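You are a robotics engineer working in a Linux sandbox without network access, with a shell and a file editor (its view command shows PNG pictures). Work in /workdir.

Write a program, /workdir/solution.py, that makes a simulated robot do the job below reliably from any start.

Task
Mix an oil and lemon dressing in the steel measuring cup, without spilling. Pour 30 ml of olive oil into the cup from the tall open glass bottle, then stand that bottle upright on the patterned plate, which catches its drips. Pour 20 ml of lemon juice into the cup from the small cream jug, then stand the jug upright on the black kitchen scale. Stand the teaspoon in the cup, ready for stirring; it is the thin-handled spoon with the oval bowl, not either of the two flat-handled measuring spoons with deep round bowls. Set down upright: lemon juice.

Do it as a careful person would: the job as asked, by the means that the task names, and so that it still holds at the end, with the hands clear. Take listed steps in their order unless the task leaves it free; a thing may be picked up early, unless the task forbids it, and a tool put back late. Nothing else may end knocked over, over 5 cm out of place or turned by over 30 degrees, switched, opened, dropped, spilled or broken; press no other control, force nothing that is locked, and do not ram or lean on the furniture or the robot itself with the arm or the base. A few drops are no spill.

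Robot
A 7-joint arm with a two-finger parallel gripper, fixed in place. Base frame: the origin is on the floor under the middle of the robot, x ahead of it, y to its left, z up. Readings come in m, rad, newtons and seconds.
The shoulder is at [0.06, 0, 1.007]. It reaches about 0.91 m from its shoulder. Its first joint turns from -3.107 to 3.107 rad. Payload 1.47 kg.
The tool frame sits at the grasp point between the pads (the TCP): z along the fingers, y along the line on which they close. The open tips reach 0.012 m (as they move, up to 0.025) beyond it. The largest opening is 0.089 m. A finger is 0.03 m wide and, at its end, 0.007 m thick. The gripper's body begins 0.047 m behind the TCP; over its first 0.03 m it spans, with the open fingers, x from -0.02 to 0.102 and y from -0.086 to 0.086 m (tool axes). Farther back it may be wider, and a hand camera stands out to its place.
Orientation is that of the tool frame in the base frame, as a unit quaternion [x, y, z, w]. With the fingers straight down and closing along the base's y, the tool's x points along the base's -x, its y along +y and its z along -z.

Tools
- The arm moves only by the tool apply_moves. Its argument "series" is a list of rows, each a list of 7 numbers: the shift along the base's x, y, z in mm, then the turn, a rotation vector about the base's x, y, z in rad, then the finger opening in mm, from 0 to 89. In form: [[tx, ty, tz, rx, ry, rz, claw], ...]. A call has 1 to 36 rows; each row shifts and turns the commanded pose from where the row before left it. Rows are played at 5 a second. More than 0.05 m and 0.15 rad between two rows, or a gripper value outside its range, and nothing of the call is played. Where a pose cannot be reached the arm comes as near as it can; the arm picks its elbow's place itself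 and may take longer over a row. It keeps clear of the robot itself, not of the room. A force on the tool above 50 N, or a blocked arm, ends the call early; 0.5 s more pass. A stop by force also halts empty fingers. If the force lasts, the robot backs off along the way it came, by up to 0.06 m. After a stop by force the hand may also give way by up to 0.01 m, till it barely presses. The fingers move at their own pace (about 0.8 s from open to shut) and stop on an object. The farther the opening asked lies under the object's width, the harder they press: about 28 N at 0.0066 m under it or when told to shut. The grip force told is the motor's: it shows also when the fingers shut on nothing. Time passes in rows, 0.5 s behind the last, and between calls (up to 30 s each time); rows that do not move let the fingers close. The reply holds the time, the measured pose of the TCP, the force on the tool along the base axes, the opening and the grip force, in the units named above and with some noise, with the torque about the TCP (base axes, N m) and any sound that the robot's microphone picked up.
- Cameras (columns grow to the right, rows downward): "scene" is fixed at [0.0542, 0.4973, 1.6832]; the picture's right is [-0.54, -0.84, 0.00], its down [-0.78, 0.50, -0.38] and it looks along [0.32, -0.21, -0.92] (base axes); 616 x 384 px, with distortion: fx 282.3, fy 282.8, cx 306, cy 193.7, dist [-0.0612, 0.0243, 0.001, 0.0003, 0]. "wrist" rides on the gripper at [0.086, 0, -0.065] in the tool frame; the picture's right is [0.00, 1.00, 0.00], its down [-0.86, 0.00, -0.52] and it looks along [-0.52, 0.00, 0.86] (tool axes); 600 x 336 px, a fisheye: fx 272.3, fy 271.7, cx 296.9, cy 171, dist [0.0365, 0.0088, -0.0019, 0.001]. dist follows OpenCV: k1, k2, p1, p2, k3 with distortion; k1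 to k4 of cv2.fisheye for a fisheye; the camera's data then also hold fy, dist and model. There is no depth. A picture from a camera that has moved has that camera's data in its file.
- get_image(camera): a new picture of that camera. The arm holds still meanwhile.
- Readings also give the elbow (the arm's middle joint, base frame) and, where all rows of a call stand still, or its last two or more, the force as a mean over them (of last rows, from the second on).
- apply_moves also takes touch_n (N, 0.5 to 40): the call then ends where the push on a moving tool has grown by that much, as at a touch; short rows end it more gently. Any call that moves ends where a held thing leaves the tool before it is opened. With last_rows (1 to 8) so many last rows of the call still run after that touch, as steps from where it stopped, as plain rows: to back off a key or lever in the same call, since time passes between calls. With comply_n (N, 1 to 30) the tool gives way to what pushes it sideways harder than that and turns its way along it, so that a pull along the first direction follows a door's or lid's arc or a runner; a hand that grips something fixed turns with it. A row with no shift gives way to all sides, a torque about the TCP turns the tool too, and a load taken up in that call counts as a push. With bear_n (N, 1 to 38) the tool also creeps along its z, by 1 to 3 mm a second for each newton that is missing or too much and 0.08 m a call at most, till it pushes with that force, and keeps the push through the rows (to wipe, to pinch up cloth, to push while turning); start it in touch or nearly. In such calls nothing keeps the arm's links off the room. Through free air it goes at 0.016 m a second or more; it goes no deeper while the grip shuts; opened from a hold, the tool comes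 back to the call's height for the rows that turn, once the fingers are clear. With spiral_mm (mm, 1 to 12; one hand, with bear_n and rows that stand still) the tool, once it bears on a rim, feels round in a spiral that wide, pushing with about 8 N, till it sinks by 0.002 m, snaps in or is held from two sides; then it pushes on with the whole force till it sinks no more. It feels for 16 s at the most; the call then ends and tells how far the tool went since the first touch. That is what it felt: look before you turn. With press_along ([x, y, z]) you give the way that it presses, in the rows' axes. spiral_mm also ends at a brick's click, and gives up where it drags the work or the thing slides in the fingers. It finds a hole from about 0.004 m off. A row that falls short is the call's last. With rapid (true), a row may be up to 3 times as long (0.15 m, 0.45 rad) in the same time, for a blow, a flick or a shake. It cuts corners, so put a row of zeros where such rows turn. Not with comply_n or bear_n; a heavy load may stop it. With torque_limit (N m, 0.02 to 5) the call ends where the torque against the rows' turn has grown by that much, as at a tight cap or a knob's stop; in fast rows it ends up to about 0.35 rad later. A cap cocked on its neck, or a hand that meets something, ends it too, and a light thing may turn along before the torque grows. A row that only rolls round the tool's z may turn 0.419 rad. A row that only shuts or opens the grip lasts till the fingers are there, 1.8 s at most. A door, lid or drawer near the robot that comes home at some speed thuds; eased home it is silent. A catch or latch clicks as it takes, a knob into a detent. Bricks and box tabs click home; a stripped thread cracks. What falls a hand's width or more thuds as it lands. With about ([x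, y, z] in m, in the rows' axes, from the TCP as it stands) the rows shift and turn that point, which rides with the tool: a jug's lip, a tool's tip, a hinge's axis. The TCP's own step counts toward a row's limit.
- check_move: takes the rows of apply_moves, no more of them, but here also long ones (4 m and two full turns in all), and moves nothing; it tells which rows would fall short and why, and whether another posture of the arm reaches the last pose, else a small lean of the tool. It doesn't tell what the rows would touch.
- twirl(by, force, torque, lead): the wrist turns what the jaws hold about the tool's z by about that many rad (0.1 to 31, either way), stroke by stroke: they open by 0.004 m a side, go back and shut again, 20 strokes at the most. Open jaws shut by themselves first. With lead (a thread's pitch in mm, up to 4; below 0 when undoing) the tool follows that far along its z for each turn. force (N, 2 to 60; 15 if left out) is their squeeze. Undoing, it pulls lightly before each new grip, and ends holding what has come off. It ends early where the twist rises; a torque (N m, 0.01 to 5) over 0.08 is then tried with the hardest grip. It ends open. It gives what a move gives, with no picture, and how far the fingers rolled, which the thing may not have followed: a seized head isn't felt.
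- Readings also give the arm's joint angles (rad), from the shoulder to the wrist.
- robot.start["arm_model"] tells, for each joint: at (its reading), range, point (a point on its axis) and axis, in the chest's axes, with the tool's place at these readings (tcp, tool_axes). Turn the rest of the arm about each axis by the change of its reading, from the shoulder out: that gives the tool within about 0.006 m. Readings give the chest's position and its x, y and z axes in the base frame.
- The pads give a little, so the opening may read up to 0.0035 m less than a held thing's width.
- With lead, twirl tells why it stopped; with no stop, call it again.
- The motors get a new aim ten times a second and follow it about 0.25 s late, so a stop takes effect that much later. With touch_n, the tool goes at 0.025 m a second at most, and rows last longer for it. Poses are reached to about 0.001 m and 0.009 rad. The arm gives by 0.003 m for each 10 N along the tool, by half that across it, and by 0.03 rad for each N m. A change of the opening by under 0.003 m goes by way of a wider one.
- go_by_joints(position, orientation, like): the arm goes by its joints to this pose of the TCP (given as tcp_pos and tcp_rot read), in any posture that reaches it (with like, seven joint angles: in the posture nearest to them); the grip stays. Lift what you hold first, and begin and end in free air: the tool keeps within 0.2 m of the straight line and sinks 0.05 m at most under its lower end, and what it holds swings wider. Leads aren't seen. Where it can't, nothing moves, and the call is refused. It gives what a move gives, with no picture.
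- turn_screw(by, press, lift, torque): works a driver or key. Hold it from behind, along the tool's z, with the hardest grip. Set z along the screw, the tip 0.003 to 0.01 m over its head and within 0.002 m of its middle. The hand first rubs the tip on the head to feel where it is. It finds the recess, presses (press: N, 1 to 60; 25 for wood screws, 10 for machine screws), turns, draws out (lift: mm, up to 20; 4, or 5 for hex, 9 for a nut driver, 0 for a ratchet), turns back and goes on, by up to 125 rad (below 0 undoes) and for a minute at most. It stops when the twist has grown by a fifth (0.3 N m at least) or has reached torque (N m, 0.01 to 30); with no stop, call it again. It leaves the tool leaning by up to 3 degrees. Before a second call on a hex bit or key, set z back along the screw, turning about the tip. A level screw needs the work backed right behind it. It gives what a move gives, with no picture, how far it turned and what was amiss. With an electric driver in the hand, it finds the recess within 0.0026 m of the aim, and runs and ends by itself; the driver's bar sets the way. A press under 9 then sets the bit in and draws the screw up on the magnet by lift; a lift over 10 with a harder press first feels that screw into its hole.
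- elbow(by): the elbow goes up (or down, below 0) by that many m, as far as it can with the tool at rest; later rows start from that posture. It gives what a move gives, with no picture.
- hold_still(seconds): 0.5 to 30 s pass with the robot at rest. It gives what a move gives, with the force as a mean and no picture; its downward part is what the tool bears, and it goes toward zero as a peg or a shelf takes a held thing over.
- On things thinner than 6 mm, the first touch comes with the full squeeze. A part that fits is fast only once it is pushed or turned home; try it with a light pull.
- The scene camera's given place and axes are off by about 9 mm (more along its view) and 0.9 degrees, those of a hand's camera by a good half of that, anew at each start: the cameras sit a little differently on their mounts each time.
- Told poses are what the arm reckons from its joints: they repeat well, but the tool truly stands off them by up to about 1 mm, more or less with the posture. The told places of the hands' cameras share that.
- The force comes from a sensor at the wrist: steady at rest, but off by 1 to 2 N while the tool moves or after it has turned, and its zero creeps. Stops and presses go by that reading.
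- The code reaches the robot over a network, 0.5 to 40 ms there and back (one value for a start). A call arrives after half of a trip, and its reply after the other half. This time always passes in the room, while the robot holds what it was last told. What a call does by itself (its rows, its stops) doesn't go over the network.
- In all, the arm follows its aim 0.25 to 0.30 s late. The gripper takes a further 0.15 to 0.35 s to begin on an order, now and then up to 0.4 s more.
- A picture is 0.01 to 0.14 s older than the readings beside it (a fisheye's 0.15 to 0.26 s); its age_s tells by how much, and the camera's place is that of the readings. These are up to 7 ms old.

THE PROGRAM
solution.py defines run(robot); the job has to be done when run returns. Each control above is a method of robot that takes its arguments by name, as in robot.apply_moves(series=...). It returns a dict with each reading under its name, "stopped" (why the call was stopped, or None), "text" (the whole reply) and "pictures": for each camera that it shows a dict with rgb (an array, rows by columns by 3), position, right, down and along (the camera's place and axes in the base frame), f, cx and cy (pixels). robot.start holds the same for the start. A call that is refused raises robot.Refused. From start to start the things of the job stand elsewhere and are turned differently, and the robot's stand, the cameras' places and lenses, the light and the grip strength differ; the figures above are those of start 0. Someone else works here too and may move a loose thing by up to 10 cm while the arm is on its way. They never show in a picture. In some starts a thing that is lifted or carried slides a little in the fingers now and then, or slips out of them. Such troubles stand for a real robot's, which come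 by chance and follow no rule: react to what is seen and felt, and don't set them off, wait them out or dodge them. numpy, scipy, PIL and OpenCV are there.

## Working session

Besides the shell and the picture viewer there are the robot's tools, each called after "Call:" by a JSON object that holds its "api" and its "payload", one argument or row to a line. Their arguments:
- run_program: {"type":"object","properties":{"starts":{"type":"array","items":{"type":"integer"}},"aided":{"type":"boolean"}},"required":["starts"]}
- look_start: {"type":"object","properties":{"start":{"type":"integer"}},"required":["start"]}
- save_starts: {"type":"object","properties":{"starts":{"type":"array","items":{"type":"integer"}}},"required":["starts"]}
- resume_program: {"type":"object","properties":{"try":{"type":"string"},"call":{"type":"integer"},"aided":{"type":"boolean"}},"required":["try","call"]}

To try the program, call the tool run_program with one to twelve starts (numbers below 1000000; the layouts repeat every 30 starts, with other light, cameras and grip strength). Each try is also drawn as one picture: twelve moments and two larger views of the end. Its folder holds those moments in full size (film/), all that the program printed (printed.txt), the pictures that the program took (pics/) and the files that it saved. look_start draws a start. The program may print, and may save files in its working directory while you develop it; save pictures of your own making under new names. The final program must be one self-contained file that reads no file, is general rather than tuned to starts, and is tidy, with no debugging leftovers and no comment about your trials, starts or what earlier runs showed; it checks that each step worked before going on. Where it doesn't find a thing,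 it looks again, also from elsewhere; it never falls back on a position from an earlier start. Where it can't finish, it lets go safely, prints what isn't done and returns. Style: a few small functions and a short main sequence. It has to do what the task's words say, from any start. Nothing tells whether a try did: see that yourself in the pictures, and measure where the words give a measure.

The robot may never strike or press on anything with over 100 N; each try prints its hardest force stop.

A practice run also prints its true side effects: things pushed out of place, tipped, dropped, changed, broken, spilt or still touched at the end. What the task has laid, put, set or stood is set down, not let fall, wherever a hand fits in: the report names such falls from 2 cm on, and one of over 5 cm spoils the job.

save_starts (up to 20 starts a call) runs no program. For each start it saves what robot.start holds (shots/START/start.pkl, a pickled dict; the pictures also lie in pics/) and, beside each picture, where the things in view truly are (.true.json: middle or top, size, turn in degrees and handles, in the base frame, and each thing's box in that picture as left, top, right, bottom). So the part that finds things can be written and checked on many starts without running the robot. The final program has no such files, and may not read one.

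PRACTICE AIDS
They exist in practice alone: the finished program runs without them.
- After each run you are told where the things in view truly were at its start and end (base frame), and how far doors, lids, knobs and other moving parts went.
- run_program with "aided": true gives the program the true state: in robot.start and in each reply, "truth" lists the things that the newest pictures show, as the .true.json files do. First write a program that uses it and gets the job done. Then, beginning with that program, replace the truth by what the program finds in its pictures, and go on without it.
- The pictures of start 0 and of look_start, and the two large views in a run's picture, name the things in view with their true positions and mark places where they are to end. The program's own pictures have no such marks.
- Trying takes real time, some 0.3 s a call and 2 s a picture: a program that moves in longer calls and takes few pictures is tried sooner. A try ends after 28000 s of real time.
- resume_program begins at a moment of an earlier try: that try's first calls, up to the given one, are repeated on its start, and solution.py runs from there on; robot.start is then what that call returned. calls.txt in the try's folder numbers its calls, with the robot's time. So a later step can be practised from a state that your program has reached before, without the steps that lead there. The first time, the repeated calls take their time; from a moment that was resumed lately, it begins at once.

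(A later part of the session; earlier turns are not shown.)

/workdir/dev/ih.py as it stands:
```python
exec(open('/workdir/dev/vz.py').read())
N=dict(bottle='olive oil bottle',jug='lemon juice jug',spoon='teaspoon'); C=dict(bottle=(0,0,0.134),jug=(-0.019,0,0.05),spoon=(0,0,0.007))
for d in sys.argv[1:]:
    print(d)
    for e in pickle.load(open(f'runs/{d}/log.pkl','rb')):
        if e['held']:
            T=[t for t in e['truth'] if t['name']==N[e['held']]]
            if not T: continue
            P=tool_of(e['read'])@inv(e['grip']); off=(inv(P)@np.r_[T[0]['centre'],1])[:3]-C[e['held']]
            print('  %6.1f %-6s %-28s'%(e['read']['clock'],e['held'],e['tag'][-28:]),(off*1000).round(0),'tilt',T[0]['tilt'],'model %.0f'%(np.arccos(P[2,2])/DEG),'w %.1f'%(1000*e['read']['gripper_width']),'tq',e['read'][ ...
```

Call:
{"api": "run_program", "payload": {
  "starts": [3,4,5,7,9,10,13,15,22,27,0,1],
  "aided": true
}}

```text
start 3: the program ran to its end; ended at 184 s after 99 calls; force stops 0; side effects: none; picture: runs/010_start3/film.png
truly, at the start (base frame, m): olive oil bottle middle [0.304, 0.106, 1.034], turned -38.0 degrees; steel measuring cup middle [0.194, 0.309, 0.932], turned 33.0 degrees; salad plate middle [0.265, 0.654, 0.911], turned -45.0 degrees; lemon juice jug middle [0.015, 0.591, 0.95], turned -92.0 degrees; kitchen scale pan top [0.582, 0.66, 0.918], turned -45.0 degrees; teaspoon middle [0.525, 0.26, 0.907], turned -19.0 degrees; big measuring spoon middle [0.394, 0.405, 0.909], turned -45.0 degrees
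truly, at the end (base frame, m): olive oil bottle middle [0.304, 0.106, 1.034], turned -38.0 degrees; steel measuring cup middle [0.194, 0.309, 0.932], turned 33.0 degrees; salad plate middle [0.265, 0.654, 0.911], turned -45.0 degrees; lemon juice jug middle [0.565, 0.635, 0.968], turned -125.0 degrees; kitchen scale pan top [0.582, 0.66, 0.918], turned -45.0 degrees; teaspoon middle [0.182, 0.323, 0.953], turned -10.0 degrees; big measuring spoon middle [0.394, 0.405, 0.909], turned -45.0 degrees; small measuring spoon middle [0.436, 0.448, 0.906], turned -45.0 degrees
truly, parts that move: kitchen scale tare button slides from 0 (shut) to 2 (open) mm: -0 at the start, -0 to -0 on the way, -0 at the end; top drawer slides from 0 (shut) to 475 (open) mm: 0 at the start, 0 to 0 on the way, 0 at the end; second drawer slides from 0 (shut) to 475 (open) mm: 0 at the start, 0 to 0 on the way, 0 at the end
touch [ 0.0012 -0.0002  0.0227]
  truth moved jug [-0.005 -0.007 -0.017] t 131.1
done 131.1
touch stopped in row 11: the force on the tool changed by as much as was asked; the commanded pose now lies on the row's line, as far along as the tool got [-0.0003 -0.0001 -0.0009] [-0.2, -0.3, 0.5]
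  truth moved spoon [ 0.006  0.    -0.001] t 180.5

start 4: the program ran to its end; ended at 133 s after 68 calls; force stops 0; side effects: lemon jug tipped; spilled 14 ml or g; lemon jug is still touched; something was spilt; picture: runs/010_start4/film.png
truly, at the start (base frame, m): olive oil bottle middle [0.506, 0.137, 1.034], turned 134.0 degrees; steel measuring cup middle [0.348, 0.193, 0.932], turned -44.0 degrees; salad plate middle [0.327, 0.65, 0.911], turned -132.0 degrees; lemon juice jug middle [0.168, 0.389, 0.95], turned -46.0 degrees; kitchen scale pan top [0.575, 0.576, 0.918], turned -45.0 degrees; teaspoon middle [0.626, 0.338, 0.907], turned -92.0 degrees
truly, at the end (base frame, m): olive oil bottle middle [0.506, 0.137, 1.034], turned 134.0 degrees; steel measuring cup middle [0.348, 0.193, 0.932], turned -44.0 degrees; salad plate middle [0.327, 0.65, 0.911], turned -132.0 degrees; lemon juice jug middle [0.544, 0.555, 0.984], turned -145.0 degrees; kitchen scale pan top [0.575, 0.576, 0.918], turned -45.0 degrees; teaspoon middle [0.626, 0.338, 0.907], turned -92.0 degrees; kitchen scale middle [0.563, 0.563, 0.909], turned -45.0 degrees; kitchen scale tare button middle [0.541, 0.463, 0.919], slid to -0.0 (shut 0.0, open 0.002); small measuring spoon middle [0.43, 0.363, 0.906], turned -45.0 degrees; salt dish middle [0.756, 0.417, 0.923], turned -45.0 degrees; big measuring spoon middle [0.388, 0.321, 0.909], turned -45.0 degrees; lid middle [0.544, 0.898, 0.959], turned -40.0 degrees; salad box middle [0.544, 0.898, 0.93], turned -40.0 degrees; salt shaker middle [0.881, 0.429, 0.944], turned -45.0 degrees; tongs middle [0.227, 0.842, 0.915], turned 45.0 degrees
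truly, parts that move: kitchen scale tare button slides from 0 (shut) to 2 (open) mm: -0 at the start, -0 to -0 on the way, -0 at the end
n run
    c.survey(); c.pour(juice); c.set_down('scale'); print('done',c.arm.reading['clock'])
                               ~~~~~~~~~~^^^^^^^^^
  File "solution.py", line 795, in set_down
    arm.go([shift(0, 0, 0.03) @ down])
    ~~~~~~^^^^^^^^^^^^^^^^^^^^^^^^^^^^
  File "solution.py", line 471, in go
    raise Trouble("the arm stopped: " + stop)
<run_path>.Trouble: the arm stopped: fell short

0.191, 0.1651, 1.217]
joints allow a turn about the tool's z of: [2.967, -3.491]
chest position: [-0.0003, -0.0005, 1.007]
chest axes: [[1.0, 0.0, 0.0004], [0.0, 1.0, 0.0004], [-0.0004, -0.0004, 1.0]]

start 5: the program ran to its end; ended at 157 s after 88 calls; force stops 0; side effects: none; picture: runs/010_start5/film.png
truly, at the start (base frame, m): olive oil bottle middle [0.496, 0.112, 1.034], turned -66.0 degrees; steel measuring cup middle [0.296, 0.294, 0.932], turned -93.0 degrees; salad plate middle [0.277, 0.566, 0.911], turned -45.0 degrees; lemon juice jug middle [0.065, 0.379, 0.95], turned -45.0 degrees; kitchen scale pan top [0.597, 0.644, 0.918], turned -45.0 degrees; teaspoon middle [0.628, 0.448, 0.907], turned -139.0 degrees; big measuring spoon middle [0.41, 0.389, 0.909], turned -45.0 degrees; small measuring spoon middle [0.452, 0.432, 0.906], turned -45.0 degrees
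truly, at the end (base frame, m): olive oil bottle middle [0.496, 0.112, 1.034], turned -66.0 degrees; steel measuring cup middle [0.296, 0.294, 0.932], turned -93.0 degrees; salad plate middle [0.277, 0.566, 0.911], turned -45.0 degrees; lemon juice jug middle [0.588, 0.628, 0.968], turned -123.0 degrees; kitchen scale pan top [0.597, 0.644, 0.918], turned -45.0 degrees; teaspoon middle [0.602, 0.497, 0.907], turned -146.0 degrees; kitchen scale tare button middle [0.563, 0.532, 0.919], slid to -0.0 (shut 0.0, open 0.002); salt dish middle [0.721, 0.382, 0.923], turned -45.0 degrees; kitchen scale middle [0.585, 0.632, 0.909], turned -45.0 degrees; small measuring spoon middle [0.452, 0.432, 0.906], turned -45.0 degrees; big measuring spoon middle [0.41, 0.389, 0.909], turned -45.0 degrees; salt shaker middle [0.903, 0.497, 0.944], turned -45.0 degrees; pepper mill middle [0.966, 0.448, 0.99], turned -45.0 degrees; grey bowl middle [0.786, 0.169, 0.946], turned -45.0 degrees; lid middle [0.966, 0.307, 0.91], turned -45.0 degrees; salad box middle [0.509, 0.863, 0.93], turned -40.0 degrees
truly, parts that move: top drawer slides from 0 (shut) to 475 (open) mm: 0 at the start, 0 to 0 on the way, 0 at the end; kitchen scale tare button slides from 0 (shut) to 2 (open) mm: -0 at the start, -0 to -0 on the way, -0 at the end
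touch [ 0.0018 -0.0004  0.0003]
  truth moved jug [ 0.     0.    -0.044] t 133.7
done 133.7
  truth moved spoon [-0.026  0.049 -0.004] t 150.0
touch stopped in row 10: the force on the tool changed by as much as was asked; the commanded pose now lies on the row's line, as far along as the tool got [-0.0001  0.0001 -0.0003] [0.1, -0.2, 1.0]
entify(0); c.stand_spoon(); c.rise(); c.shoot('wrist')
                             ~~~~~~~~~~~~~^^
  File "solution.py", line 807, in stand_spoon
    self.take("spoon", self.add_spoon_in_cup)
    ~~~~~~~~~^^^^^^^^^^^^^^^^^^^^^^^^^^^^^^^^
  File "solution.py", line 745, in take
    raise Trouble(f"the fingers did not close on the {name}")
<run_path>.Trouble: the fingers did not close on the spoon

 2.88]
elbow: [0.2472, 0.2011, 1.122]
joints allow a turn about the tool's z of: [0.175, -6.283]
chest position: [0.0001, 0.0001, 1.007]
chest axes: [[1.0, 0.0, 0.0], [0.0, 1.0, 0.0], [0.0, 0.0, 1.0]]

start 7: the program ran to its end; ended at 184 s after 98 calls; force stops 0; side effects: none; picture: runs/010_start7/film.png
truly, at the start (base frame, m): olive oil bottle middle [0.037, -0.602, 1.034], turned -39.0 degrees; steel measuring cup middle [0.114, -0.371, 0.932], turned -41.0 degrees; salad plate middle [0.576, -0.343, 0.911], turned -135.0 degrees; lemon juice jug middle [0.418, -0.137, 0.95], turned -150.0 degrees; kitchen scale pan top [0.582, -0.66, 0.918], turned -135.0 degrees; teaspoon middle [0.204, -0.647, 0.907], turned -169.0 degrees; big measuring spoon middle [0.327, -0.472, 0.909], turned -135.0 degrees
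truly, at the end (base frame, m): olive oil bottle middle [0.037, -0.602, 1.034], turned -39.0 degrees; steel measuring cup middle [0.114, -0.371, 0.932], turned -41.0 degrees; salad plate middle [0.576, -0.343, 0.911], turned -135.0 degrees; lemon juice jug middle [0.56, -0.651, 0.968], turned 157.0 degrees; kitchen scale pan top [0.582, -0.66, 0.918], turned -135.0 degrees; teaspoon middle [0.151, -0.376, 0.953], turned -169.0 degrees; big measuring spoon middle [0.327, -0.472, 0.909], turned -135.0 degrees
truly, parts that move: top drawer slides from 0 (shut) to 475 (open) mm: 0 at the start, 0 to 0 on the way, 0 at the end; kitchen scale tare button slides from 0 (shut) to 2 (open) mm: -0 at the start, -0 to -0 on the way, -0 at the end
touch [0.0013 0.0009 0.0198]
  truth moved jug [-0.0082  0.0034 -0.021 ] t 131.0
done 131.0
touch stopped in row 10: the force on the tool changed by as much as was asked; the commanded pose now lies on the row's line, as far along as the tool got [-0.0002 -0.0003  0.0003] [0.1, 0.2, 0.4]
  truth moved spoon [-0.005 -0.002 -0.005] t 181.2

start 9: the program ran to its end; ended at 76 s after 40 calls; force stops 0; side effects: lemon jug tipped; spilled 64 ml or g; lemon jug was dropped, not set down; something was spilt; picture: runs/010_start9/film.png
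truly, at the start (base frame, m): olive oil bottle middle [0.525, -0.014, 1.034], turned -168.0 degrees; steel measuring cup middle [0.361, 0.13, 0.932], turned -101.0 degrees; salad plate middle [0.234, 0.62, 0.911], turned -52.0 degrees; lemon juice jug middle [0.07, 0.425, 0.95], turned -6.0 degrees; kitchen scale pan top [0.578, 0.663, 0.918], turned -45.0 degrees; teaspoon middle [0.519, 0.228, 0.907], turned 127.0 degrees
truly, at the end (base frame, m): olive oil bottle middle [0.525, -0.014, 1.034], turned -168.0 degrees; steel measuring cup middle [0.356, 0.168, 0.932], turned -93.0 degrees; salad plate middle [0.234, 0.62, 0.911], turned -52.0 degrees; lemon juice jug middle [0.234, -0.366, 0.032], turned -11.0 degrees; kitchen scale pan top [0.578, 0.663, 0.918], turned -45.0 degrees; teaspoon middle [0.519, 0.228, 0.907], turned 127.0 degrees; big measuring spoon middle [0.391, 0.408, 0.909], turned -45.0 degrees; lettuce leaf middle [0.753, 0.159, 0.918], turned -37.0 degrees; radish sprout middle [0.74, 0.215, 0.914], turned -107.0 degrees
truly, parts that move: kitchen scale tare button slides from 0 (shut) to 2 (open) mm: -0 at the start, -0 to -0 on the way, -0 at the end
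quid,spot,a); arm.go([look]); self.shoot('wrist')
                           ~~~~~~~~^^^^^^^^^^^^^^^
  File "solution.py", line 784, in tip
    arm.go(way[-2::-1])
    ~~~~~~^^^^^^^^^^^^^
  File "solution.py", line 471, in go
    raise Trouble("the arm stopped: " + stop)
<run_path>.Trouble: the arm stopped: stopped in row 6: the held thing left the tool; the commanded pose is now the measured one

osition: [0.0001, 0.0001, 1.0071]
chest axes: [[1.0, 0.0, 0.0], [0.0, 1.0, 0.0], [0.0, 0.0, 1.0]]
heard: thud
stopped in row 6: the held thing left the tool; the commanded pose is now the measured one
  truth moved cup [-0.0029  0.0377  0.    ] t 75.6

start 10: the program ran to its end; ended at 162 s after 85 calls; force stops 0; side effects: teaspoon is still touched; picture: runs/010_start10/film.png
truly, at the start (base frame, m): olive oil bottle middle [0.382, -0.589, 1.034], turned 59.0 degrees; steel measuring cup middle [0.323, -0.278, 0.932], turned -155.0 degrees; salad plate middle [0.653, 0.147, 0.911], turned 7.0 degrees; lemon juice jug middle [0.455, 0.013, 0.95], turned 93.0 degrees; kitchen scale pan top [0.878, -0.148, 0.918], turned -90.0 degrees; teaspoon middle [0.696, -0.425, 0.907], turned 11.0 degrees; big measuring spoon middle [0.565, -0.196, 0.909], turned -90.0 degrees; small measuring spoon middle [0.625, -0.195, 0.906], turned -90.0 degrees
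truly, at the end (base frame, m): olive oil bottle middle [0.382, -0.589, 1.034], turned 59.0 degrees; steel measuring cup middle [0.323, -0.278, 0.932], turned -155.0 degrees; salad plate middle [0.653, 0.147, 0.911], turned 7.0 degrees; lemon juice jug middle [0.86, -0.139, 0.968], turned 150.0 degrees; kitchen scale pan top [0.878, -0.148, 0.918], turned -90.0 degrees; teaspoon middle [0.696, -0.424, 0.907], turned 18.0 degrees; salt dish middle [0.78, -0.34, 0.923], turned -90.0 degrees; grey bowl middle [0.675, -0.618, 0.946], turned -90.0 degrees; small measuring spoon middle [0.625, -0.195, 0.906], turned -90.0 degrees; big measuring spoon middle [0.565, -0.196, 0.909], turned -90.0 degrees; lid middle [0.9, -0.648, 0.91], turned -90.0 degrees; salt shaker middle [0.99, -0.468, 0.944], turned -90.0 degrees; kitchen scale middle [0.86, -0.148, 0.909], turned -90.0 degrees; pepper mill middle [1.0, -0.548, 0.99], turned -90.0 degrees; syrup bottle middle [0.948, -0.773, 0.99], turned -138.0 degrees
truly, parts that move: top drawer slides from 0 (shut) to 475 (open) mm: 0 at the start, 0 to 0 on the way, 0 at the end; second drawer slides from 0 (shut) to 475 (open) mm: 0 at the start, 0 to 0 on the way, 0 at the end; kitchen scale tare button slides from 0 (shut) to 2 (open) mm: -0 at the start, -0 to -0 on the way, -0 at the end
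touch [-0.     -0.0012  0.0008]
  truth moved jug [-0.0002 -0.0013 -0.043 ] t 140.2
done 140.2
touch stopped in row 9: the force on the tool changed by as much as was asked; the commanded pose now lies on the row's line, as far along as the tool got [-0.0002  0.0003  0.0001] [-0.1, 0.3, 0.2]
entify(0); c.stand_spoon(); c.rise(); c.shoot('wrist')
                             ~~~~~~~~~~~~~^^
  File "solution.py", line 807, in stand_spoon
    self.take("spoon", self.add_spoon_in_cup)
    ~~~~~~~~~^^^^^^^^^^^^^^^^^^^^^^^^^^^^^^^^
  File "solution.py", line 745, in take
    raise Trouble(f"the fingers did not close on the {name}")
<run_path>.Trouble: the fingers did not close on the spoon

elbow: [0.2523, -0.1731, 1.1539]
joints allow a turn about the tool's z of: [4.014, -2.618]
chest position: [0.0001, 0.0, 1.0071]
chest axes: [[1.0, 0.0, 0.0001], [0.0, 1.0, 0.0], [-0.0001, 0.0, 1.0]]

start 13: the program ran to its end; ended at 63 s after 34 calls; force stops 0; side effects: lemon jug tipped; lemon jug is still touched; picture: runs/010_start13/film.png
truly, at the start (base frame, m): olive oil bottle middle [0.303, -0.439, 1.034], turned 31.0 degrees; steel measuring cup middle [0.401, -0.241, 0.932], turned 34.0 degrees; salad plate middle [0.736, 0.296, 0.911], turned 76.0 degrees; lemon juice jug middle [0.434, 0.395, 0.95], turned 72.0 degrees; kitchen scale pan top [0.878, 0.009, 0.918], turned -90.0 degrees; teaspoon middle [0.656, -0.214, 0.907], turned -97.0 degrees
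truly, at the end (base frame, m): olive oil bottle middle [0.303, -0.439, 1.034], turned 31.0 degrees; steel measuring cup middle [0.401, -0.241, 0.932], turned 34.0 degrees; salad plate middle [0.736, 0.296, 0.911], turned 76.0 degrees; lemon juice jug middle [0.385, 0.371, 0.965], turned -168.0 degrees; kitchen scale pan top [0.878, 0.009, 0.918], turned -90.0 degrees; teaspoon middle [0.656, -0.214, 0.907], turned -97.0 degrees; top drawer middle [0.492, 0.4, 0.779], slid to 0.0 (shut 0.0, open 0.475)
truly, parts that move: kitchen scale tare button slides from 0 (shut) to 2 (open) mm: -0 at the start, -0 to -0 on the way, -0 at the end; top drawer slides from 0 (shut) to 475 (open) mm: 0 at the start, 0 to 0 on the way, 0 at the end; second drawer slides from 0 (shut) to 475 (open) mm: 0 at the start, 0 to 0 on the way, 0 at the end
ne',c.arm.reading['clock'])
                ~~~~~~^^^^^^^
  File "solution.py", line 767, in pour
    self.set_down(name)
    ~~~~~~~~~~~~~^^^^^^
  File "solution.py", line 795, in set_down
    arm.go([shift(0, 0, 0.03) @ down])
    ~~~~~~^^^^^^^^^^^^^^^^^^^^^^^^^^^^
  File "solution.py", line 471, in go
    raise Trouble("the arm stopped: " + stop)
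<run_path>.Trouble: the arm stopped: fell short

941, 0.0581, 1.2969]
joints allow a turn about the tool's z of: [3.142, -3.665]
chest position: [-0.0005, -0.0005, 1.0069]
chest axes: [[1.0, 0.0, 0.0005], [0.0, 1.0, 0.0005], [-0.0005, -0.0005, 1.0]]

start 15: the program ran to its end; ended at 119 s after 67 calls; force stops 0; side effects: lemon jug tipped; spilled 33 ml or g; lemon jug is still touched; something was spilt; picture: runs/010_start15/film.png
truly, at the start (base frame, m): olive oil bottle middle [0.35, -0.22, 1.034], turned -174.0 degrees; steel measuring cup middle [0.488, -0.215, 0.932], turned -91.0 degrees; salad plate middle [0.705, 0.372, 0.911], turned -87.0 degrees; lemon juice jug middle [0.338, 0.3, 0.95], turned 39.0 degrees; kitchen scale pan top [0.878, 0.021, 0.918], turned -90.0 degrees; teaspoon middle [0.748, -0.25, 0.907], turned 2.0 degrees; big measuring spoon middle [0.565, -0.027, 0.909], turned -90.0 degrees; small measuring spoon middle [0.625, -0.026, 0.906], turned -90.0 degrees
truly, at the end (base frame, m): olive oil bottle middle [0.35, -0.22, 1.034], turned -174.0 degrees; steel measuring cup middle [0.488, -0.215, 0.932], turned -91.0 degrees; salad plate middle [0.705, 0.372, 0.911], turned -87.0 degrees; lemon juice jug middle [0.816, 0.022, 0.982], turned 174.0 degrees; kitchen scale pan top [0.878, 0.021, 0.918], turned -90.0 degrees; teaspoon middle [0.748, -0.25, 0.907], turned 2.0 degrees; kitchen scale tare button middle [0.774, -0.034, 0.919], slid to -0.0 (shut 0.0, open 0.002); kitchen scale middle [0.86, 0.021, 0.909], turned -90.0 degrees; salt dish middle [0.78, -0.14, 0.923], turned -90.0 degrees; small measuring spoon middle [0.625, -0.026, 0.906], turned -90.0 degrees; big measuring spoon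 middle [0.565, -0.027, 0.909], turned -90.0 degrees; lid middle [0.97, 0.35, 0.959], turned -85.0 degrees; salad box middle [0.97, 0.35, 0.93], turned -85.0 degrees; salt shaker middle [0.99, -0.299, 0.944], turned -90.0 degrees
truly, parts that move: top drawer slides from 0 (shut) to 475 (open) mm: 0 at the start, 0 to 0 on the way, 0 at the end; second drawer slides from 0 (shut) to 475 (open) mm: 0 at the start, 0 to 0 on the way, 0 at the end; kitchen scale tare button slides from 0 (shut) to 2 (open) mm: -0 at the start, -0 to -0 on the way, -0 at the end
n run
    c.survey(); c.pour(juice); c.set_down('scale'); print('done',c.arm.reading['clock'])
                               ~~~~~~~~~~^^^^^^^^^
  File "solution.py", line 795, in set_down
    arm.go([shift(0, 0, 0.03) @ down])
    ~~~~~~^^^^^^^^^^^^^^^^^^^^^^^^^^^^
  File "solution.py", line 471, in go
    raise Trouble("the arm stopped: " + stop)
<run_path>.Trouble: the arm stopped: fell short

w: [0.2901, 0.0851, 1.1761]
joints allow a turn about the tool's z of: [3.316, -3.142]
chest position: [-0.0006, -0.0001, 1.0071]
chest axes: [[1.0, 0.0, 0.0006], [0.0, 1.0, 0.0], [-0.0006, 0.0, 1.0]]

start 22: the program ran to its end; ended at 47 s after 29 calls; force stops 0; side effects: lemon jug broken; spilled 70 ml or g; lemon jug was dropped, not set down; something was spilt; picture: runs/010_start22/film.png
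truly, at the start (base frame, m): olive oil bottle middle [0.53, 0.127, 1.034], turned 104.0 degrees; steel measuring cup middle [0.297, 0.254, 0.932], turned -138.0 degrees; salad plate middle [0.252, 0.592, 0.911], turned 140.0 degrees; lemon juice jug middle [0.02, 0.504, 0.95], turned 149.0 degrees; kitchen scale pan top [0.571, 0.571, 0.918], turned -45.0 degrees; teaspoon middle [0.585, 0.373, 0.907], turned -127.0 degrees; big measuring spoon middle [0.383, 0.316, 0.909], turned -45.0 degrees; small measuring spoon middle [0.425, 0.358, 0.906], turned -45.0 degrees; kitchen scale tare button middle [0.536, 0.458, 0.919], slid to -0.0 (shut 0.0, open 0.002)
truly, at the end (base frame, m): olive oil bottle middle [0.53, 0.127, 1.034], turned 104.0 degrees; steel measuring cup middle [0.297, 0.254, 0.932], turned -138.0 degrees; salad plate middle [0.252, 0.592, 0.911], turned 140.0 degrees; lemon juice jug middle [10.006, 1.509, -60.052], turned 126.0 degrees; kitchen scale pan top [0.571, 0.571, 0.918], turned -45.0 degrees; teaspoon middle [0.585, 0.373, 0.907], turned -127.0 degrees; top drawer middle [0.171, 0.595, 0.779], slid to 0.0 (shut 0.0, open 0.475); tongs middle [0.227, 0.842, 0.915], turned 45.0 degrees
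truly, parts that move: kitchen scale tare button slides from 0 (shut) to 2 (open) mm: -0 at the start, -0 to -0 on the way, -0 at the end; top drawer slides from 0 (shut) to 475 (open) mm: 0 at the start, 0 to 0 on the way, 0 at the end
n.py", line 762, in pour
    self.take(name, *stages)
    ~~~~~~~~~^^^^^^^^^^^^^^^
  File "solution.py", line 748, in take
    arm.go(route.lift[0], 0.08)
    ~~~~~~^^^^^^^^^^^^^^^^^^^^^
  File "solution.py", line 471, in go
    raise Trouble("the arm stopped: " + stop)
<run_path>.Trouble: the arm stopped: stopped in row 10: the held thing left the tool; the commanded pose is now the measured one

ion: [-0.0002, -0.0002, 1.0069]
chest axes: [[1.0, 0.0, 0.0], [0.0, 1.0, 0.0], [0.0, 0.0, 1.0]]
heard: crash
stopped in row 10: the held thing left the tool; the commanded pose is now the measured one

start 27: the program ran to its end; ended at 142 s after 67 calls; force stops 0; side effects: lemon jug tipped; spilled 49 ml or g; measuring cup was pushed out of place; lemon jug is still touched; something was spilt; picture: runs/010_start27/film.png
truly, at the start (base frame, m): olive oil bottle middle [0.431, -0.246, 1.034], turned 49.0 degrees; steel measuring cup middle [0.333, -0.105, 0.932], turned 6.0 degrees; salad plate middle [0.594, 0.224, 0.911], turned 7.0 degrees; lemon juice jug middle [0.311, 0.341, 0.95], turned 67.0 degrees; kitchen scale pan top [0.773, 0.0, 0.918], turned -90.0 degrees; teaspoon middle [0.693, -0.234, 0.907], turned -103.0 degrees; big measuring spoon middle [0.46, -0.048, 0.909], turned -90.0 degrees; small measuring spoon middle [0.52, -0.047, 0.906], turned -90.0 degrees; kitchen scale tare button middle [0.669, -0.055, 0.919], slid to -0.0 (shut 0.0, open 0.002)
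truly, at the end (base frame, m): olive oil bottle middle [0.431, -0.246, 1.034], turned 49.0 degrees; steel measuring cup middle [0.371, -0.056, 0.932], turned 105.0 degrees; salad plate middle [0.594, 0.224, 0.911], turned 7.0 degrees; lemon juice jug middle [0.736, -0.014, 0.982], turned -141.0 degrees; teaspoon middle [0.693, -0.234, 0.907], turned -103.0 degrees; kitchen scale tare button middle [0.669, -0.055, 0.919], slid to -0.0 (shut 0.0, open 0.002); kitchen scale middle [0.755, 0.0, 0.909], turned -90.0 degrees; small measuring spoon middle [0.52, -0.047, 0.906], turned -90.0 degrees; salt dish middle [0.78, -0.24, 0.923], turned -90.0 degrees; big measuring spoon middle [0.46, -0.048, 0.909], turned -90.0 degrees; salt shaker middle [0.885, -0.32, 0.944], turned -90.0 degrees; lid middle [0.97, 0.25, 0.959], turned -85.0 degrees; salad box middle [0.97, 0.25, 0.93], turned -85.0 degrees; pepper mill middle [0.895, -0.4, 0.99], turned -90.0 degrees
truly, parts that move: kitchen scale tare button slides from 0 (shut) to 2 (open) mm: -0 at the start, -0 to -0 on the way, -0 at the end; top drawer slides from 0 (shut) to 475 (open) mm: 0 at the start, 0 to 0 on the way, 0 at the end
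  truth moved cup [0.0003 0.0113 0.    ] t 73.1
  truth moved cup [0.0034 0.0093 0.    ] t 86.1
  truth moved cup [0.0037 0.0055 0.    ] t 124.3
  truth moved cup [0.0121 0.0323 0.    ] t 136.9
ion.py", line 867, in run
    c.survey(); c.pour(juice); c.set_down('scale'); print('done',c.arm.reading['clock'])
                               ~~~~~~~~~~^^^^^^^^^
  File "solution.py", line 793, in set_down
    arm.go(route.to_rest[0])
    ~~~~~~^^^^^^^^^^^^^^^^^^
  File "solution.py", line 471, in go
    raise Trouble("the arm stopped: " + stop)
<run_path>.Trouble: the arm stopped: fell short

bow: [0.2529, 0.0111, 1.2332]
joints allow a turn about the tool's z of: [0.698, -5.76]
chest position: [-0.0003, -0.0003, 1.007]
chest axes: [[1.0, 0.0, 0.0003], [0.0, 1.0, 0.0], [-0.0003, 0.0, 1.0]]

start 0: the program ran to its end; ended at 132 s after 69 calls; force stops 0; side effects: lemon jug tipped; spilled 14 ml or g; lemon jug is still touched; something was spilt; picture: runs/010_start0/film.png
truly, at the start (base frame, m): olive oil bottle middle [0.443, 0.084, 1.034], turned 69.0 degrees; steel measuring cup middle [0.352, 0.181, 0.932], turned -59.0 degrees; salad plate middle [0.317, 0.667, 0.911], turned 120.0 degrees; lemon juice jug middle [0.047, 0.535, 0.95], turned -116.0 degrees; kitchen scale pan top [0.582, 0.582, 0.918], turned -45.0 degrees; teaspoon middle [0.59, 0.236, 0.907], turned -127.0 degrees; big measuring spoon middle [0.394, 0.327, 0.909], turned -45.0 degrees
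truly, at the end (base frame, m): olive oil bottle middle [0.443, 0.084, 1.034], turned 69.0 degrees; steel measuring cup middle [0.352, 0.181, 0.932], turned -59.0 degrees; salad plate middle [0.317, 0.667, 0.911], turned 120.0 degrees; lemon juice jug middle [0.554, 0.566, 0.984], turned -143.0 degrees; teaspoon middle [0.59, 0.236, 0.907], turned -127.0 degrees; kitchen scale middle [0.569, 0.569, 0.909], turned -45.0 degrees; kitchen scale tare button middle [0.547, 0.47, 0.919], slid to -0.0 (shut 0.0, open 0.002); small measuring spoon middle [0.436, 0.37, 0.906], turned -45.0 degrees; salt dish middle [0.756, 0.417, 0.923], turned -45.0 degrees; big measuring spoon middle [0.394, 0.327, 0.909], turned -45.0 degrees; lid middle [0.544, 0.898, 0.959], turned -40.0 degrees; salad box middle [0.544, 0.898, 0.93], turned -40.0 degrees; salt shaker middle [0.887, 0.435, 0.944], turned -45.0 degrees; tongs middle [0.227, 0.842, 0.915], turned 45.0 degrees
truly, parts that move: kitchen scale tare button slides from 0 (shut) to 2 (open) mm: -0 at the start, -0 to -0 on the way, -0 at the end; top drawer slides from 0 (shut) to 475 (open) mm: 0 at the start, 0 to 0 on the way, 0 at the end
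n run
    c.survey(); c.pour(juice); c.set_down('scale'); print('done',c.arm.reading['clock'])
                               ~~~~~~~~~~^^^^^^^^^
  File "solution.py", line 795, in set_down
    arm.go([shift(0, 0, 0.03) @ down])
    ~~~~~~^^^^^^^^^^^^^^^^^^^^^^^^^^^^
  File "solution.py", line 471, in go
    raise Trouble("the arm stopped: " + stop)
<run_path>.Trouble: the arm stopped: fell short

1311, 0.2129, 1.2032]
joints allow a turn about the tool's z of: [3.142, -3.316]
chest position: [-0.0006, -0.0005, 1.007]
chest axes: [[1.0, 0.0, 0.0006], [0.0, 1.0, 0.0005], [-0.0006, -0.0005, 1.0]]

start 1: the program ran to its end; ended at 128 s after 66 calls; force stops 0; side effects: lemon jug tipped; spilled 51 ml or g; lemon jug is still touched; something was spilt; picture: runs/010_start1/film.png
truly, at the start (base frame, m): olive oil bottle middle [0.326, -0.327, 1.034], turned -133.0 degrees; steel measuring cup middle [0.327, -0.178, 0.932], turned 1.0 degrees; salad plate middle [0.549, 0.263, 0.911], turned 4.0 degrees; lemon juice jug middle [0.306, 0.062, 0.95], turned 167.0 degrees; kitchen scale pan top [0.751, 0.0, 0.918], turned -90.0 degrees; teaspoon middle [0.557, -0.203, 0.907], turned 17.0 degrees; big measuring spoon middle [0.438, -0.048, 0.909], turned -90.0 degrees
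truly, at the end (base frame, m): olive oil bottle middle [0.326, -0.327, 1.034], turned -133.0 degrees; steel measuring cup middle [0.327, -0.178, 0.932], turned 1.0 degrees; salad plate middle [0.549, 0.263, 0.911], turned 4.0 degrees; lemon juice jug middle [0.704, -0.004, 0.981], turned 176.0 degrees; kitchen scale pan top [0.751, 0.0, 0.918], turned -90.0 degrees; teaspoon middle [0.557, -0.203, 0.907], turned 17.0 degrees; kitchen scale middle [0.733, 0.0, 0.909], turned -90.0 degrees; kitchen scale tare button middle [0.647, -0.055, 0.919], slid to -0.0 (shut 0.0, open 0.002); small measuring spoon middle [0.498, -0.047, 0.906], turned -90.0 degrees; salt dish middle [0.73, -0.24, 0.923], turned -90.0 degrees; big measuring spoon middle [0.438, -0.048, 0.909], turned -90.0 degrees; lid middle [0.92, 0.25, 0.959], turned -85.0 degrees; salad box middle [0.92, 0.25, 0.93], turned -85.0 degrees; salt shaker middle [0.863, -0.32, 0.944], turned -90.0 degrees; pepper mill middle [0.873, -0.4, 0.99], turned -90.0 degrees
truly, parts that move: kitchen scale tare button slides from 0 (shut) to 2 (open) mm: -0 at the start, -0 to -0 on the way, -0 at the end; top drawer slides from 0 (shut) to 475 (open) mm: 0 at the start, 0 to 0 on the way, 0 at the end; second drawer slides from 0 (shut) to 475 (open) mm: 0 at the start, 0 to 0 on the way, 0 at the end
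n run
    c.survey(); c.pour(juice); c.set_down('scale'); print('done',c.arm.reading['clock'])
                               ~~~~~~~~~~^^^^^^^^^
  File "solution.py", line 795, in set_down
    arm.go([shift(0, 0, 0.03) @ down])
    ~~~~~~^^^^^^^^^^^^^^^^^^^^^^^^^^^^
  File "solution.py", line 471, in go
    raise Trouble("the arm stopped: " + stop)
<run_path>.Trouble: the arm stopped: fell short

ow: [0.2402, 0.0061, 1.244]
joints allow a turn about the tool's z of: [3.316, -3.142]
chest position: [-0.0006, -0.0001, 1.0069]
chest axes: [[1.0, 0.0, 0.0006], [0.0, 1.0, 0.0], [-0.0006, 0.0, 1.0]]
```

```bash
cd /workdir; python3 dev/ih.py 010_start{0,1,3,4,5,7,9,10,13,15,22,27} | cut -c1-110 | uniq
```

```text
010_start0
    45.6 jug    pour/take                    [-0. -1. -0.] tilt 0 model 0 w 12.4 tq [0.05, 0.04, -0.01]
    48.6 jug    pour/take/check_hold         [-18.   1. -35.] tilt 46 model 0 w 12.4 tq [-0.09, 0.02, 0.0]
    57.8 jug    pour/find_again              [-17.   1. -35.] tilt 47 model 1 w 12.4 tq [-0.12, 0.0, -0.01]
    68.9 jug    pour/dose                    [-16.  -0. -35.] tilt 76 model 34 w 12.4 tq [0.0, 0.01, 0.0]
    79.2 jug    pour/dose                    [-17.   1. -35.] tilt 77 model 34 w 12.4 tq [-0.01, -0.08, 0.0]
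    89.8 jug    pour/dose                    [-18.   0. -35.] tilt 76 model 34 w 12.4 tq [0.02, -0.06, -0.02]
   100.8 jug    pour/dose                    [-16.   1. -34.] tilt 76 model 34 w 12.4 tq [0.01, -0.05, 0.01]
   111.8 jug    pour/dose                    [-11.  -1. -38.] tilt 74 model 34 w 12.4 tq [0.02, -0.06, -0.03]
   124.3 jug    set_down/find_again          [-13.   0. -39.] tilt 38 model 8 w 12.4 tq [-0.11, 0.02, -0.01]
   129.8 jug    set_down                     [-13.   0. -40.] tilt 45 model 1 w 12.4 tq [-0.02, 0.22, 0.04]
   131.2 jug                                 [-15.   1. -40.] tilt 45 model 2 w 12.4 tq [0.05, 0.02, 0.02]
010_start1
    39.5 jug    pour/take                    [-0.  0. -1.] tilt 0 model 0 w 12.3 tq [-0.01, 0.03, 0.0]
    42.7 jug    pour/take/check_hold         [-28.  -0. -40.] tilt 55 model 0 w 12.3 tq [0.03, 0.08, 0.0]
    51.0 jug    pour/find_again              [-28.   0. -40.] tilt 53 model 11 w 12.3 tq [0.06, 0.08, 0.0]
    51.0 jug    pour/find_again              [-29.  -0. -40.] tilt 53 model 11 w 12.3 tq [0.06, 0.08, 0.0]
    63.1 jug    pour/dose                    [-28.  -0. -40.] tilt 83 model 40 w 12.3 tq [-0.09, -0.03, -0.09]
    74.2 jug    pour/dose                    [-29.  -0. -41.] tilt 83 model 40 w 12.3 tq [-0.08, 0.0, -0.05]
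    85.5 jug    pour/dose                    [-28.   0. -41.] tilt 84 model 40 w 12.3 tq [-0.14, -0.07, -0.11]
    97.0 jug    pour/dose                    [-29.   0. -40.] tilt 83 model 40 w 12.3 tq [-0.12, -0.07, -0.11]
   109.3 jug    pour/dose                    [-29.  -0. -41.] tilt 83 model 40 w 12.3 tq [-0.11, -0.03, -0.08]
   121.0 jug    set_down/find_again          [-28.  -0. -40.] tilt 50 model 6 w 12.3 tq [0.01, -0.02, 0.0]
   121.0 jug    set_down/find_again          [-29.   1. -40.] tilt 50 model 6 w 12.3 tq [0.01, -0.02, 0.0]
   125.8 jug    set_down                     [-31.  -2. -41.] tilt 58 model 1 w 12.7 tq [-0.18, 0.2, 0.0]
   127.3 jug                                 [-34.  -2. -42.] tilt 59 model 2 w 12.7 tq [-0.14, 0.13, 0.0]
010_start3
    42.9 jug    pour/take                    [-0.  0.  0.] tilt 0 model 0 w 12.4 tq [0.06, 0.0, -0.06]
    45.9 jug    pour/take/check_hold         [-0.  0. -0.] tilt 0 model 0 w 12.4 tq [-0.19, 0.05, 0.02]
    52.7 jug    pour/find_again              [-1.  0. -0.] tilt 18 model 19 w 12.4 tq [-0.12, 0.06, 0.01]
    64.3 jug    pour/dose                    [-7. -0. -9.] tilt 56 model 46 w 12.4 tq [-0.22, 0.15, -0.08]
    74.5 jug    pour/dose                    [ -6.   0. -10.] tilt 56 model 46 w 12.4 tq [-0.19, 0.12, -0.08]
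    84.9 jug    pour/dose                    [-6. -1. -9.] tilt 56 model 46 w 12.4 tq [-0.22, 0.11, -0.08]
    95.5 jug    pour/dose                    [ -4.  -0. -12.] tilt 56 model 46 w 12.4 tq [-0.2, 0.15, -0.08]
   106.2 jug    pour/dose                    [ -5.  -0. -12.] tilt 57 model 46 w 12.4 tq [-0.24, 0.14, -0.12]
   117.4 jug    set_down/find_again          [ -2.   0. -14.] tilt 9 model 10 w 12.4 tq [-0.08, 0.05, 0.03]
   122.2 jug    set_down                     [ -2.   1. -15.] tilt 12 model 0 w 12.4 tq [-0.08, 0.07, 0.01]
   153.0 spoon  stand_spoon/take             [1. 0. 1.] tilt 2 model 0 w 8.5 tq [0.01, 0.02, 0.0]
   156.0 spoon  stand_spoon/take/check_hold  [ 1. -0.  1.] tilt 2 model 0 w 8.5 tq [-0.02, -0.01, -0.01]
   162.5 spoon  stand_spoon/find_again       [1. 0. 1.] tilt 5 model 5 w 8.5 tq [0.01, 0.0, -0.01]
   168.9 spoon  stand_spoon                  [ 1.  0. -2.] tilt 57 model 54 w 8.5 tq [-0.16, -0.02, 0.19]
   174.1 spoon  stand_spoon                  [ 1.  0. -1.] tilt 57 model 54 w 8.5 tq [-0.01, -0.01, 0.0]
010_start4
    41.8 jug    pour/take                    [ 0.  0. -0.] tilt 0 model 0 w 12.3 tq [0.05, -0.07, -0.01]
    45.0 jug    pour/take/check_hold         [-20.  -0. -35.] tilt 48 model 0 w 12.3 tq [-0.08, -0.08, 0.0]
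    53.5 jug    pour/find_again              [-20.  -1. -36.] tilt 45 model 9 w 12.3 tq [-0.1, -0.06, 0.0]
    66.8 jug    pour/dose                    [-20.  -0. -37.] tilt 82 model 46 w 12.3 tq [-0.05, -0.02, -0.08]
    77.9 jug    pour/dose                    [-20.  -1. -36.] tilt 81 model 46 w 12.3 tq [-0.04, -0.03, -0.07]
    89.3 jug    pour/dose                    [-20.  -0. -36.] tilt 82 model 46 w 12.3 tq [-0.05, -0.03, -0.07]
   100.8 jug    pour/dose                    [-19.  -0. -37.] tilt 81 model 46 w 12.3 tq [-0.05, -0.02, -0.08]
   112.7 jug    pour/dose                    [-20.   0. -37.] tilt 82 model 46 w 12.3 tq [-0.06, -0.04, -0.07]
   125.4 jug    set_down/find_again          [-20.   0. -36.] tilt 45 model 3 w 12.3 tq [-0.11, 0.06, 0.01]
   130.7 jug    set_down                     [-20.  -0. -36.] tilt 48 model 1 w 12.3 tq [-0.13, 0.23, 0.01]
   132.1 jug                                 [-22.  -0. -37.] tilt 49 model 1 w 12.3 tq [-0.18, 0.2, 0.02]
   132.1 jug                                 [-21.  -1. -37.] tilt 49 model 1 w 12.3 tq [-0.18, 0.2, 0.02]
010_start5
    42.9 jug    pour/take                    [ 0.  0. -0.] tilt 0 model 0 w 12.5 tq [0.04, 0.0, 0.0]
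    45.9 jug    pour/take/check_hold         [ 1.  0. -1.] tilt 0 model 0 w 12.5 tq [-0.13, -0.14, -0.03]
    53.7 jug    pour/find_again              [ 0.  0. -0.] tilt 12 model 12 w 12.5 tq [-0.11, -0.11, -0.06]
    64.5 jug    pour/dose                    [ 1.  1. -1.] tilt 43 model 43 w 12.5 tq [-0.02, 0.0, 0.0]
    74.5 jug    pour/dose                    [1. 0. 0.] tilt 43 model 43 w 12.5 tq [-0.03, 0.01, 0.0]
    84.8 jug    pour/dose                    [ 0.  0. -1.] tilt 43 model 43 w 12.5 tq [0.0, -0.03, 0.0]
    95.1 jug    pour/dose                    [ 1.  0. -0.] tilt 43 model 43 w 12.5 tq [0.01, 0.02, 0.01]
   105.7 jug    pour/dose                    [0. 1. 0.] tilt 43 model 43 w 12.5 tq [-0.03, -0.03, 0.0]
   116.8 jug    set_down/find_again          [-0.  1. -1.] tilt 3 model 3 w 12.5 tq [-0.09, -0.04, -0.03]
   116.8 jug    set_down/find_again          [0. 1. 0.] tilt 3 model 3 w 12.5 tq [-0.09, -0.04, -0.03]
   122.0 jug    set_down                     [-0.  1. -1.] tilt 0 model 0 w 12.5 tq [-0.07, 0.1, 0.03]
010_start7
    37.5 jug    pour/take                    [-1. -0. -0.] tilt 0 model 0 w 12.3 tq [0.0, -0.01, 0.07]
    40.5 jug    pour/take/check_hold         [ 0. -0.  1.] tilt 0 model 0 w 12.3 tq [-0.13, 0.17, -0.04]
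    47.7 jug    pour/find_again              [-3. -0. -4.] tilt 23 model 20 w 12.3 tq [-0.01, 0.17, -0.01]
    58.8 jug    pour/dose                    [ -2.   1. -13.] tilt 57 model 47 w 12.3 tq [-0.02, 0.08, -0.01]
    69.6 jug    pour/dose                    [  4.   1. -16.] tilt 56 model 47 w 12.3 tq [-0.03, 0.02, -0.01]
    80.4 jug    pour/dose                    [  3.   1. -15.] tilt 57 model 47 w 12.3 tq [-0.01, 0.09, -0.01]
    91.8 jug    pour/dose                    [  3.   0. -16.] tilt 56 model 47 w 12.3 tq [-0.02, 0.01, 0.0]
   103.2 jug    pour/dose                    [  4.   1. -15.] tilt 56 model 47 w 12.3 tq [-0.03, 0.03, -0.01]
   116.6 jug    set_down/find_again          [  3.  -0. -14.] tilt 11 model 6 w 12.3 tq [-0.01, 0.15, 0.0]
   121.8 jug    set_down                     [  3.  -3. -13.] tilt 10 model 0 w 12.3 tq [0.04, 0.22, -0.03]
   155.6 spoon  stand_spoon/take             [-1. -0. -0.] tilt 1 model 0 w 8.4 tq [-0.03, 0.04, 0.0]
   158.5 spoon  stand_spoon/take/check_hold  [-1.  1. -0.] tilt 2 model 0 w 8.4 tq [0.0, 0.0, 0.01]
   163.4 spoon  stand_spoon/find_again       [-1.  1.  1.] tilt 3 model 4 w 8.4 tq [-0.04, 0.01, 0.01]
   169.8 spoon  stand_spoon                  [-1.  0.  2.] tilt 54 model 54 w 8.4 tq [0.07, -0.05, 0.05]
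   174.9 spoon  stand_spoon                  [-1. -0.  1.] tilt 54 model 54 w 8.4 tq [0.0, 0.01, 0.01]
010_start9
    43.5 jug    pour/take                    [ 0. -0. -0.] tilt 0 model 0 w 12.2 tq [-0.02, 0.04, 0.0]
    46.5 jug    pour/take/check_hold         [-37.  -1. -44.] tilt 37 model 0 w 13.0 tq [-0.04, -0.01, 0.02]
    54.2 jug    pour/find_again              [-38.  -1. -43.] tilt 52 model 19 w 13.0 tq [-0.09, 0.05, 0.01]
    66.9 jug    pour/dose                    [-13.  -0. -36.] tilt 51 model 45 w 13.0 tq [0.05, 0.07, 0.0]
    75.6 jug                                 [ 470.  218. -996.] tilt 96 model 45 w 0.0 tq [0.01, 0.02, 0.0]
    75.6 jug                                 [ 469.  220. -997.] tilt 96 model 45 w 0.0 tq [0.01, 0.02, 0.0]
010_start10
    42.0 jug    pour/take                    [ 0.  0. -0.] tilt 0 model 0 w 12.5 tq [0.06, 0.04, -0.03]
    45.1 jug    pour/take/check_hold         [0. 1. 0.] tilt 0 model 0 w 12.5 tq [0.17, -0.01, 0.01]
    53.5 jug    pour/find_again              [ 0.  1. -1.] tilt 7 model 7 w 12.5 tq [0.14, -0.05, 0.0]
    53.5 jug    pour/find_again              [-0.  0.  0.] tilt 7 model 7 w 12.5 tq [0.14, -0.05, 0.0]
    64.9 jug    pour/dose                    [-0. -0. -0.] tilt 43 model 43 w 12.5 tq [0.22, 0.02, -0.04]
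    75.6 jug    pour/dose                    [ 1. -1.  0.] tilt 43 model 43 w 12.5 tq [0.23, 0.04, -0.07]
    86.8 jug    pour/dose                    [ 1. -0. -1.] tilt 43 model 43 w 12.5 tq [0.23, 0.09, -0.07]
    98.1 jug    pour/dose                    [ 0. -1. -0.] tilt 43 model 43 w 12.5 tq [0.23, -0.01, -0.04]
   109.7 jug    pour/dose                    [ 1. -0. -1.] tilt 43 model 43 w 12.5 tq [0.22, -0.03, -0.02]
   121.6 jug    set_down/find_again          [ 0. -0.  0.] tilt 20 model 20 w 12.5 tq [0.16, 0.01, 0.06]
   121.6 jug    set_down/find_again          [ 0. -1.  1.] tilt 20 model 20 w 12.5 tq [0.16, 0.01, 0.06]
   126.8 jug    set_down                     [ 1.  1. -1.] tilt 0 model 0 w 12.5 tq [0.02, 0.24, -0.18]
010_start13
    50.8 jug    pour/take                    [-1. -0. -1.] tilt 0 model 0 w 12.3 tq [0.01, -0.04, -0.01]
    54.5 jug    pour/take/check_hold         [-28.   0. -39.] tilt 53 model 0 w 12.3 tq [0.07, -0.01, -0.01]
    61.1 jug    pour/set_down                [-28.  -0. -39.] tilt 53 model 1 w 12.3 tq [-0.05, 0.04, -0.05]
    62.5 jug                                 [-29.  -1. -38.] tilt 55 model 1 w 12.3 tq [-0.12, 0.17, -0.03]
010_start15
    39.3 jug    pour/take                    [0. 0. 0.] tilt 0 model 0 w 12.3 tq [-0.04, 0.01, 0.01]
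    42.3 jug    pour/take/check_hold         [-20.  -0. -37.] tilt 49 model 0 w 12.3 tq [0.07, -0.02, -0.02]
    50.0 jug    pour/find_again              [-19.  -0. -36.] tilt 40 model 9 w 12.3 tq [0.08, -0.08, 0.0]
    60.5 jug    pour/dose                    [-22.  -0. -37.] tilt 88 model 39 w 12.3 tq [-0.05, 0.09, 0.0]
    70.5 jug    pour/dose                    [-22.  -1. -38.] tilt 87 model 39 w 12.3 tq [-0.05, 0.1, -0.01]
    80.8 jug    pour/dose                    [-21.   0. -38.] tilt 87 model 39 w 12.3 tq [-0.01, 0.06, 0.0]
    91.0 jug    pour/dose                    [-22.  -1. -37.] tilt 87 model 39 w 12.3 tq [-0.04, 0.04, -0.01]
   101.8 jug    pour/dose                    [-21.  -0. -38.] tilt 87 model 39 w 12.3 tq [-0.03, 0.04, -0.01]
   111.0 jug    set_down/find_again          [-24.  -0. -39.] tilt 54 model 16 w 12.3 tq [0.09, 0.09, -0.02]
   117.2 jug    set_down                     [-26.  -1. -39.] tilt 55 model 1 w 12.3 tq [0.0, 0.36, 0.0]
   118.7 jug                                 [-28.  -1. -40.] tilt 56 model 2 w 12.3 tq [0.01, 0.11, 0.03]
010_start22
    43.0 jug    pour/take                    [ 0. -0. -0.] tilt 0 model 0 w 12.4 tq [-0.06, 0.02, -0.02]
    46.3 jug                                 [  7852.   5953. -61152.] tilt 149 model 0 w 0.0 tq [-0.01, 0.01,
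010_start27
    43.4 jug    pour/take                    [-1. -0.  0.] tilt 0 model 0 w 12.3 tq [0.03, 0.08, -0.02]
    46.4 jug    pour/take/check_hold         [-26.  -1. -40.] tilt 55 model 0 w 12.3 tq [0.04, 0.03, -0.01]
    55.0 jug    pour/find_again              [-26.   1. -39.] tilt 37 model 20 w 12.3 tq [0.04, -0.04, 0.01]
    73.1 jug    pour/dose                    [-24.  -0. -40.] tilt 52 model 19 w 12.3 tq [0.28, -0.16, 0.16]
    86.1 jug    pour/dose                    [-21.   0. -43.] tilt 50 model 19 w 12.3 tq [0.3, -0.13, 0.16]
    98.9 jug    pour/dose                    [-17.   0. -42.] tilt 46 model 19 w 12.3 tq [0.29, -0.08, 0.14]
   111.3 jug    pour/dose                    [-17.  -0. -42.] tilt 46 model 19 w 12.3 tq [0.28, -0.11, 0.15]
   124.3 jug    pour/dose                    [-15.   1. -43.] tilt 46 model 19 w 12.3 tq [0.24, -0.07, 0.12]
   136.9 jug    set_down/find_again          [-17.   1. -43.] tilt 47 model 3 w 12.3 tq [-0.07, -0.09, -0.03]
   141.4 jug                                 [-21.   7. -45.] tilt 54 model 1 w 12.8 tq [0.23, -0.2, -0.01]
```

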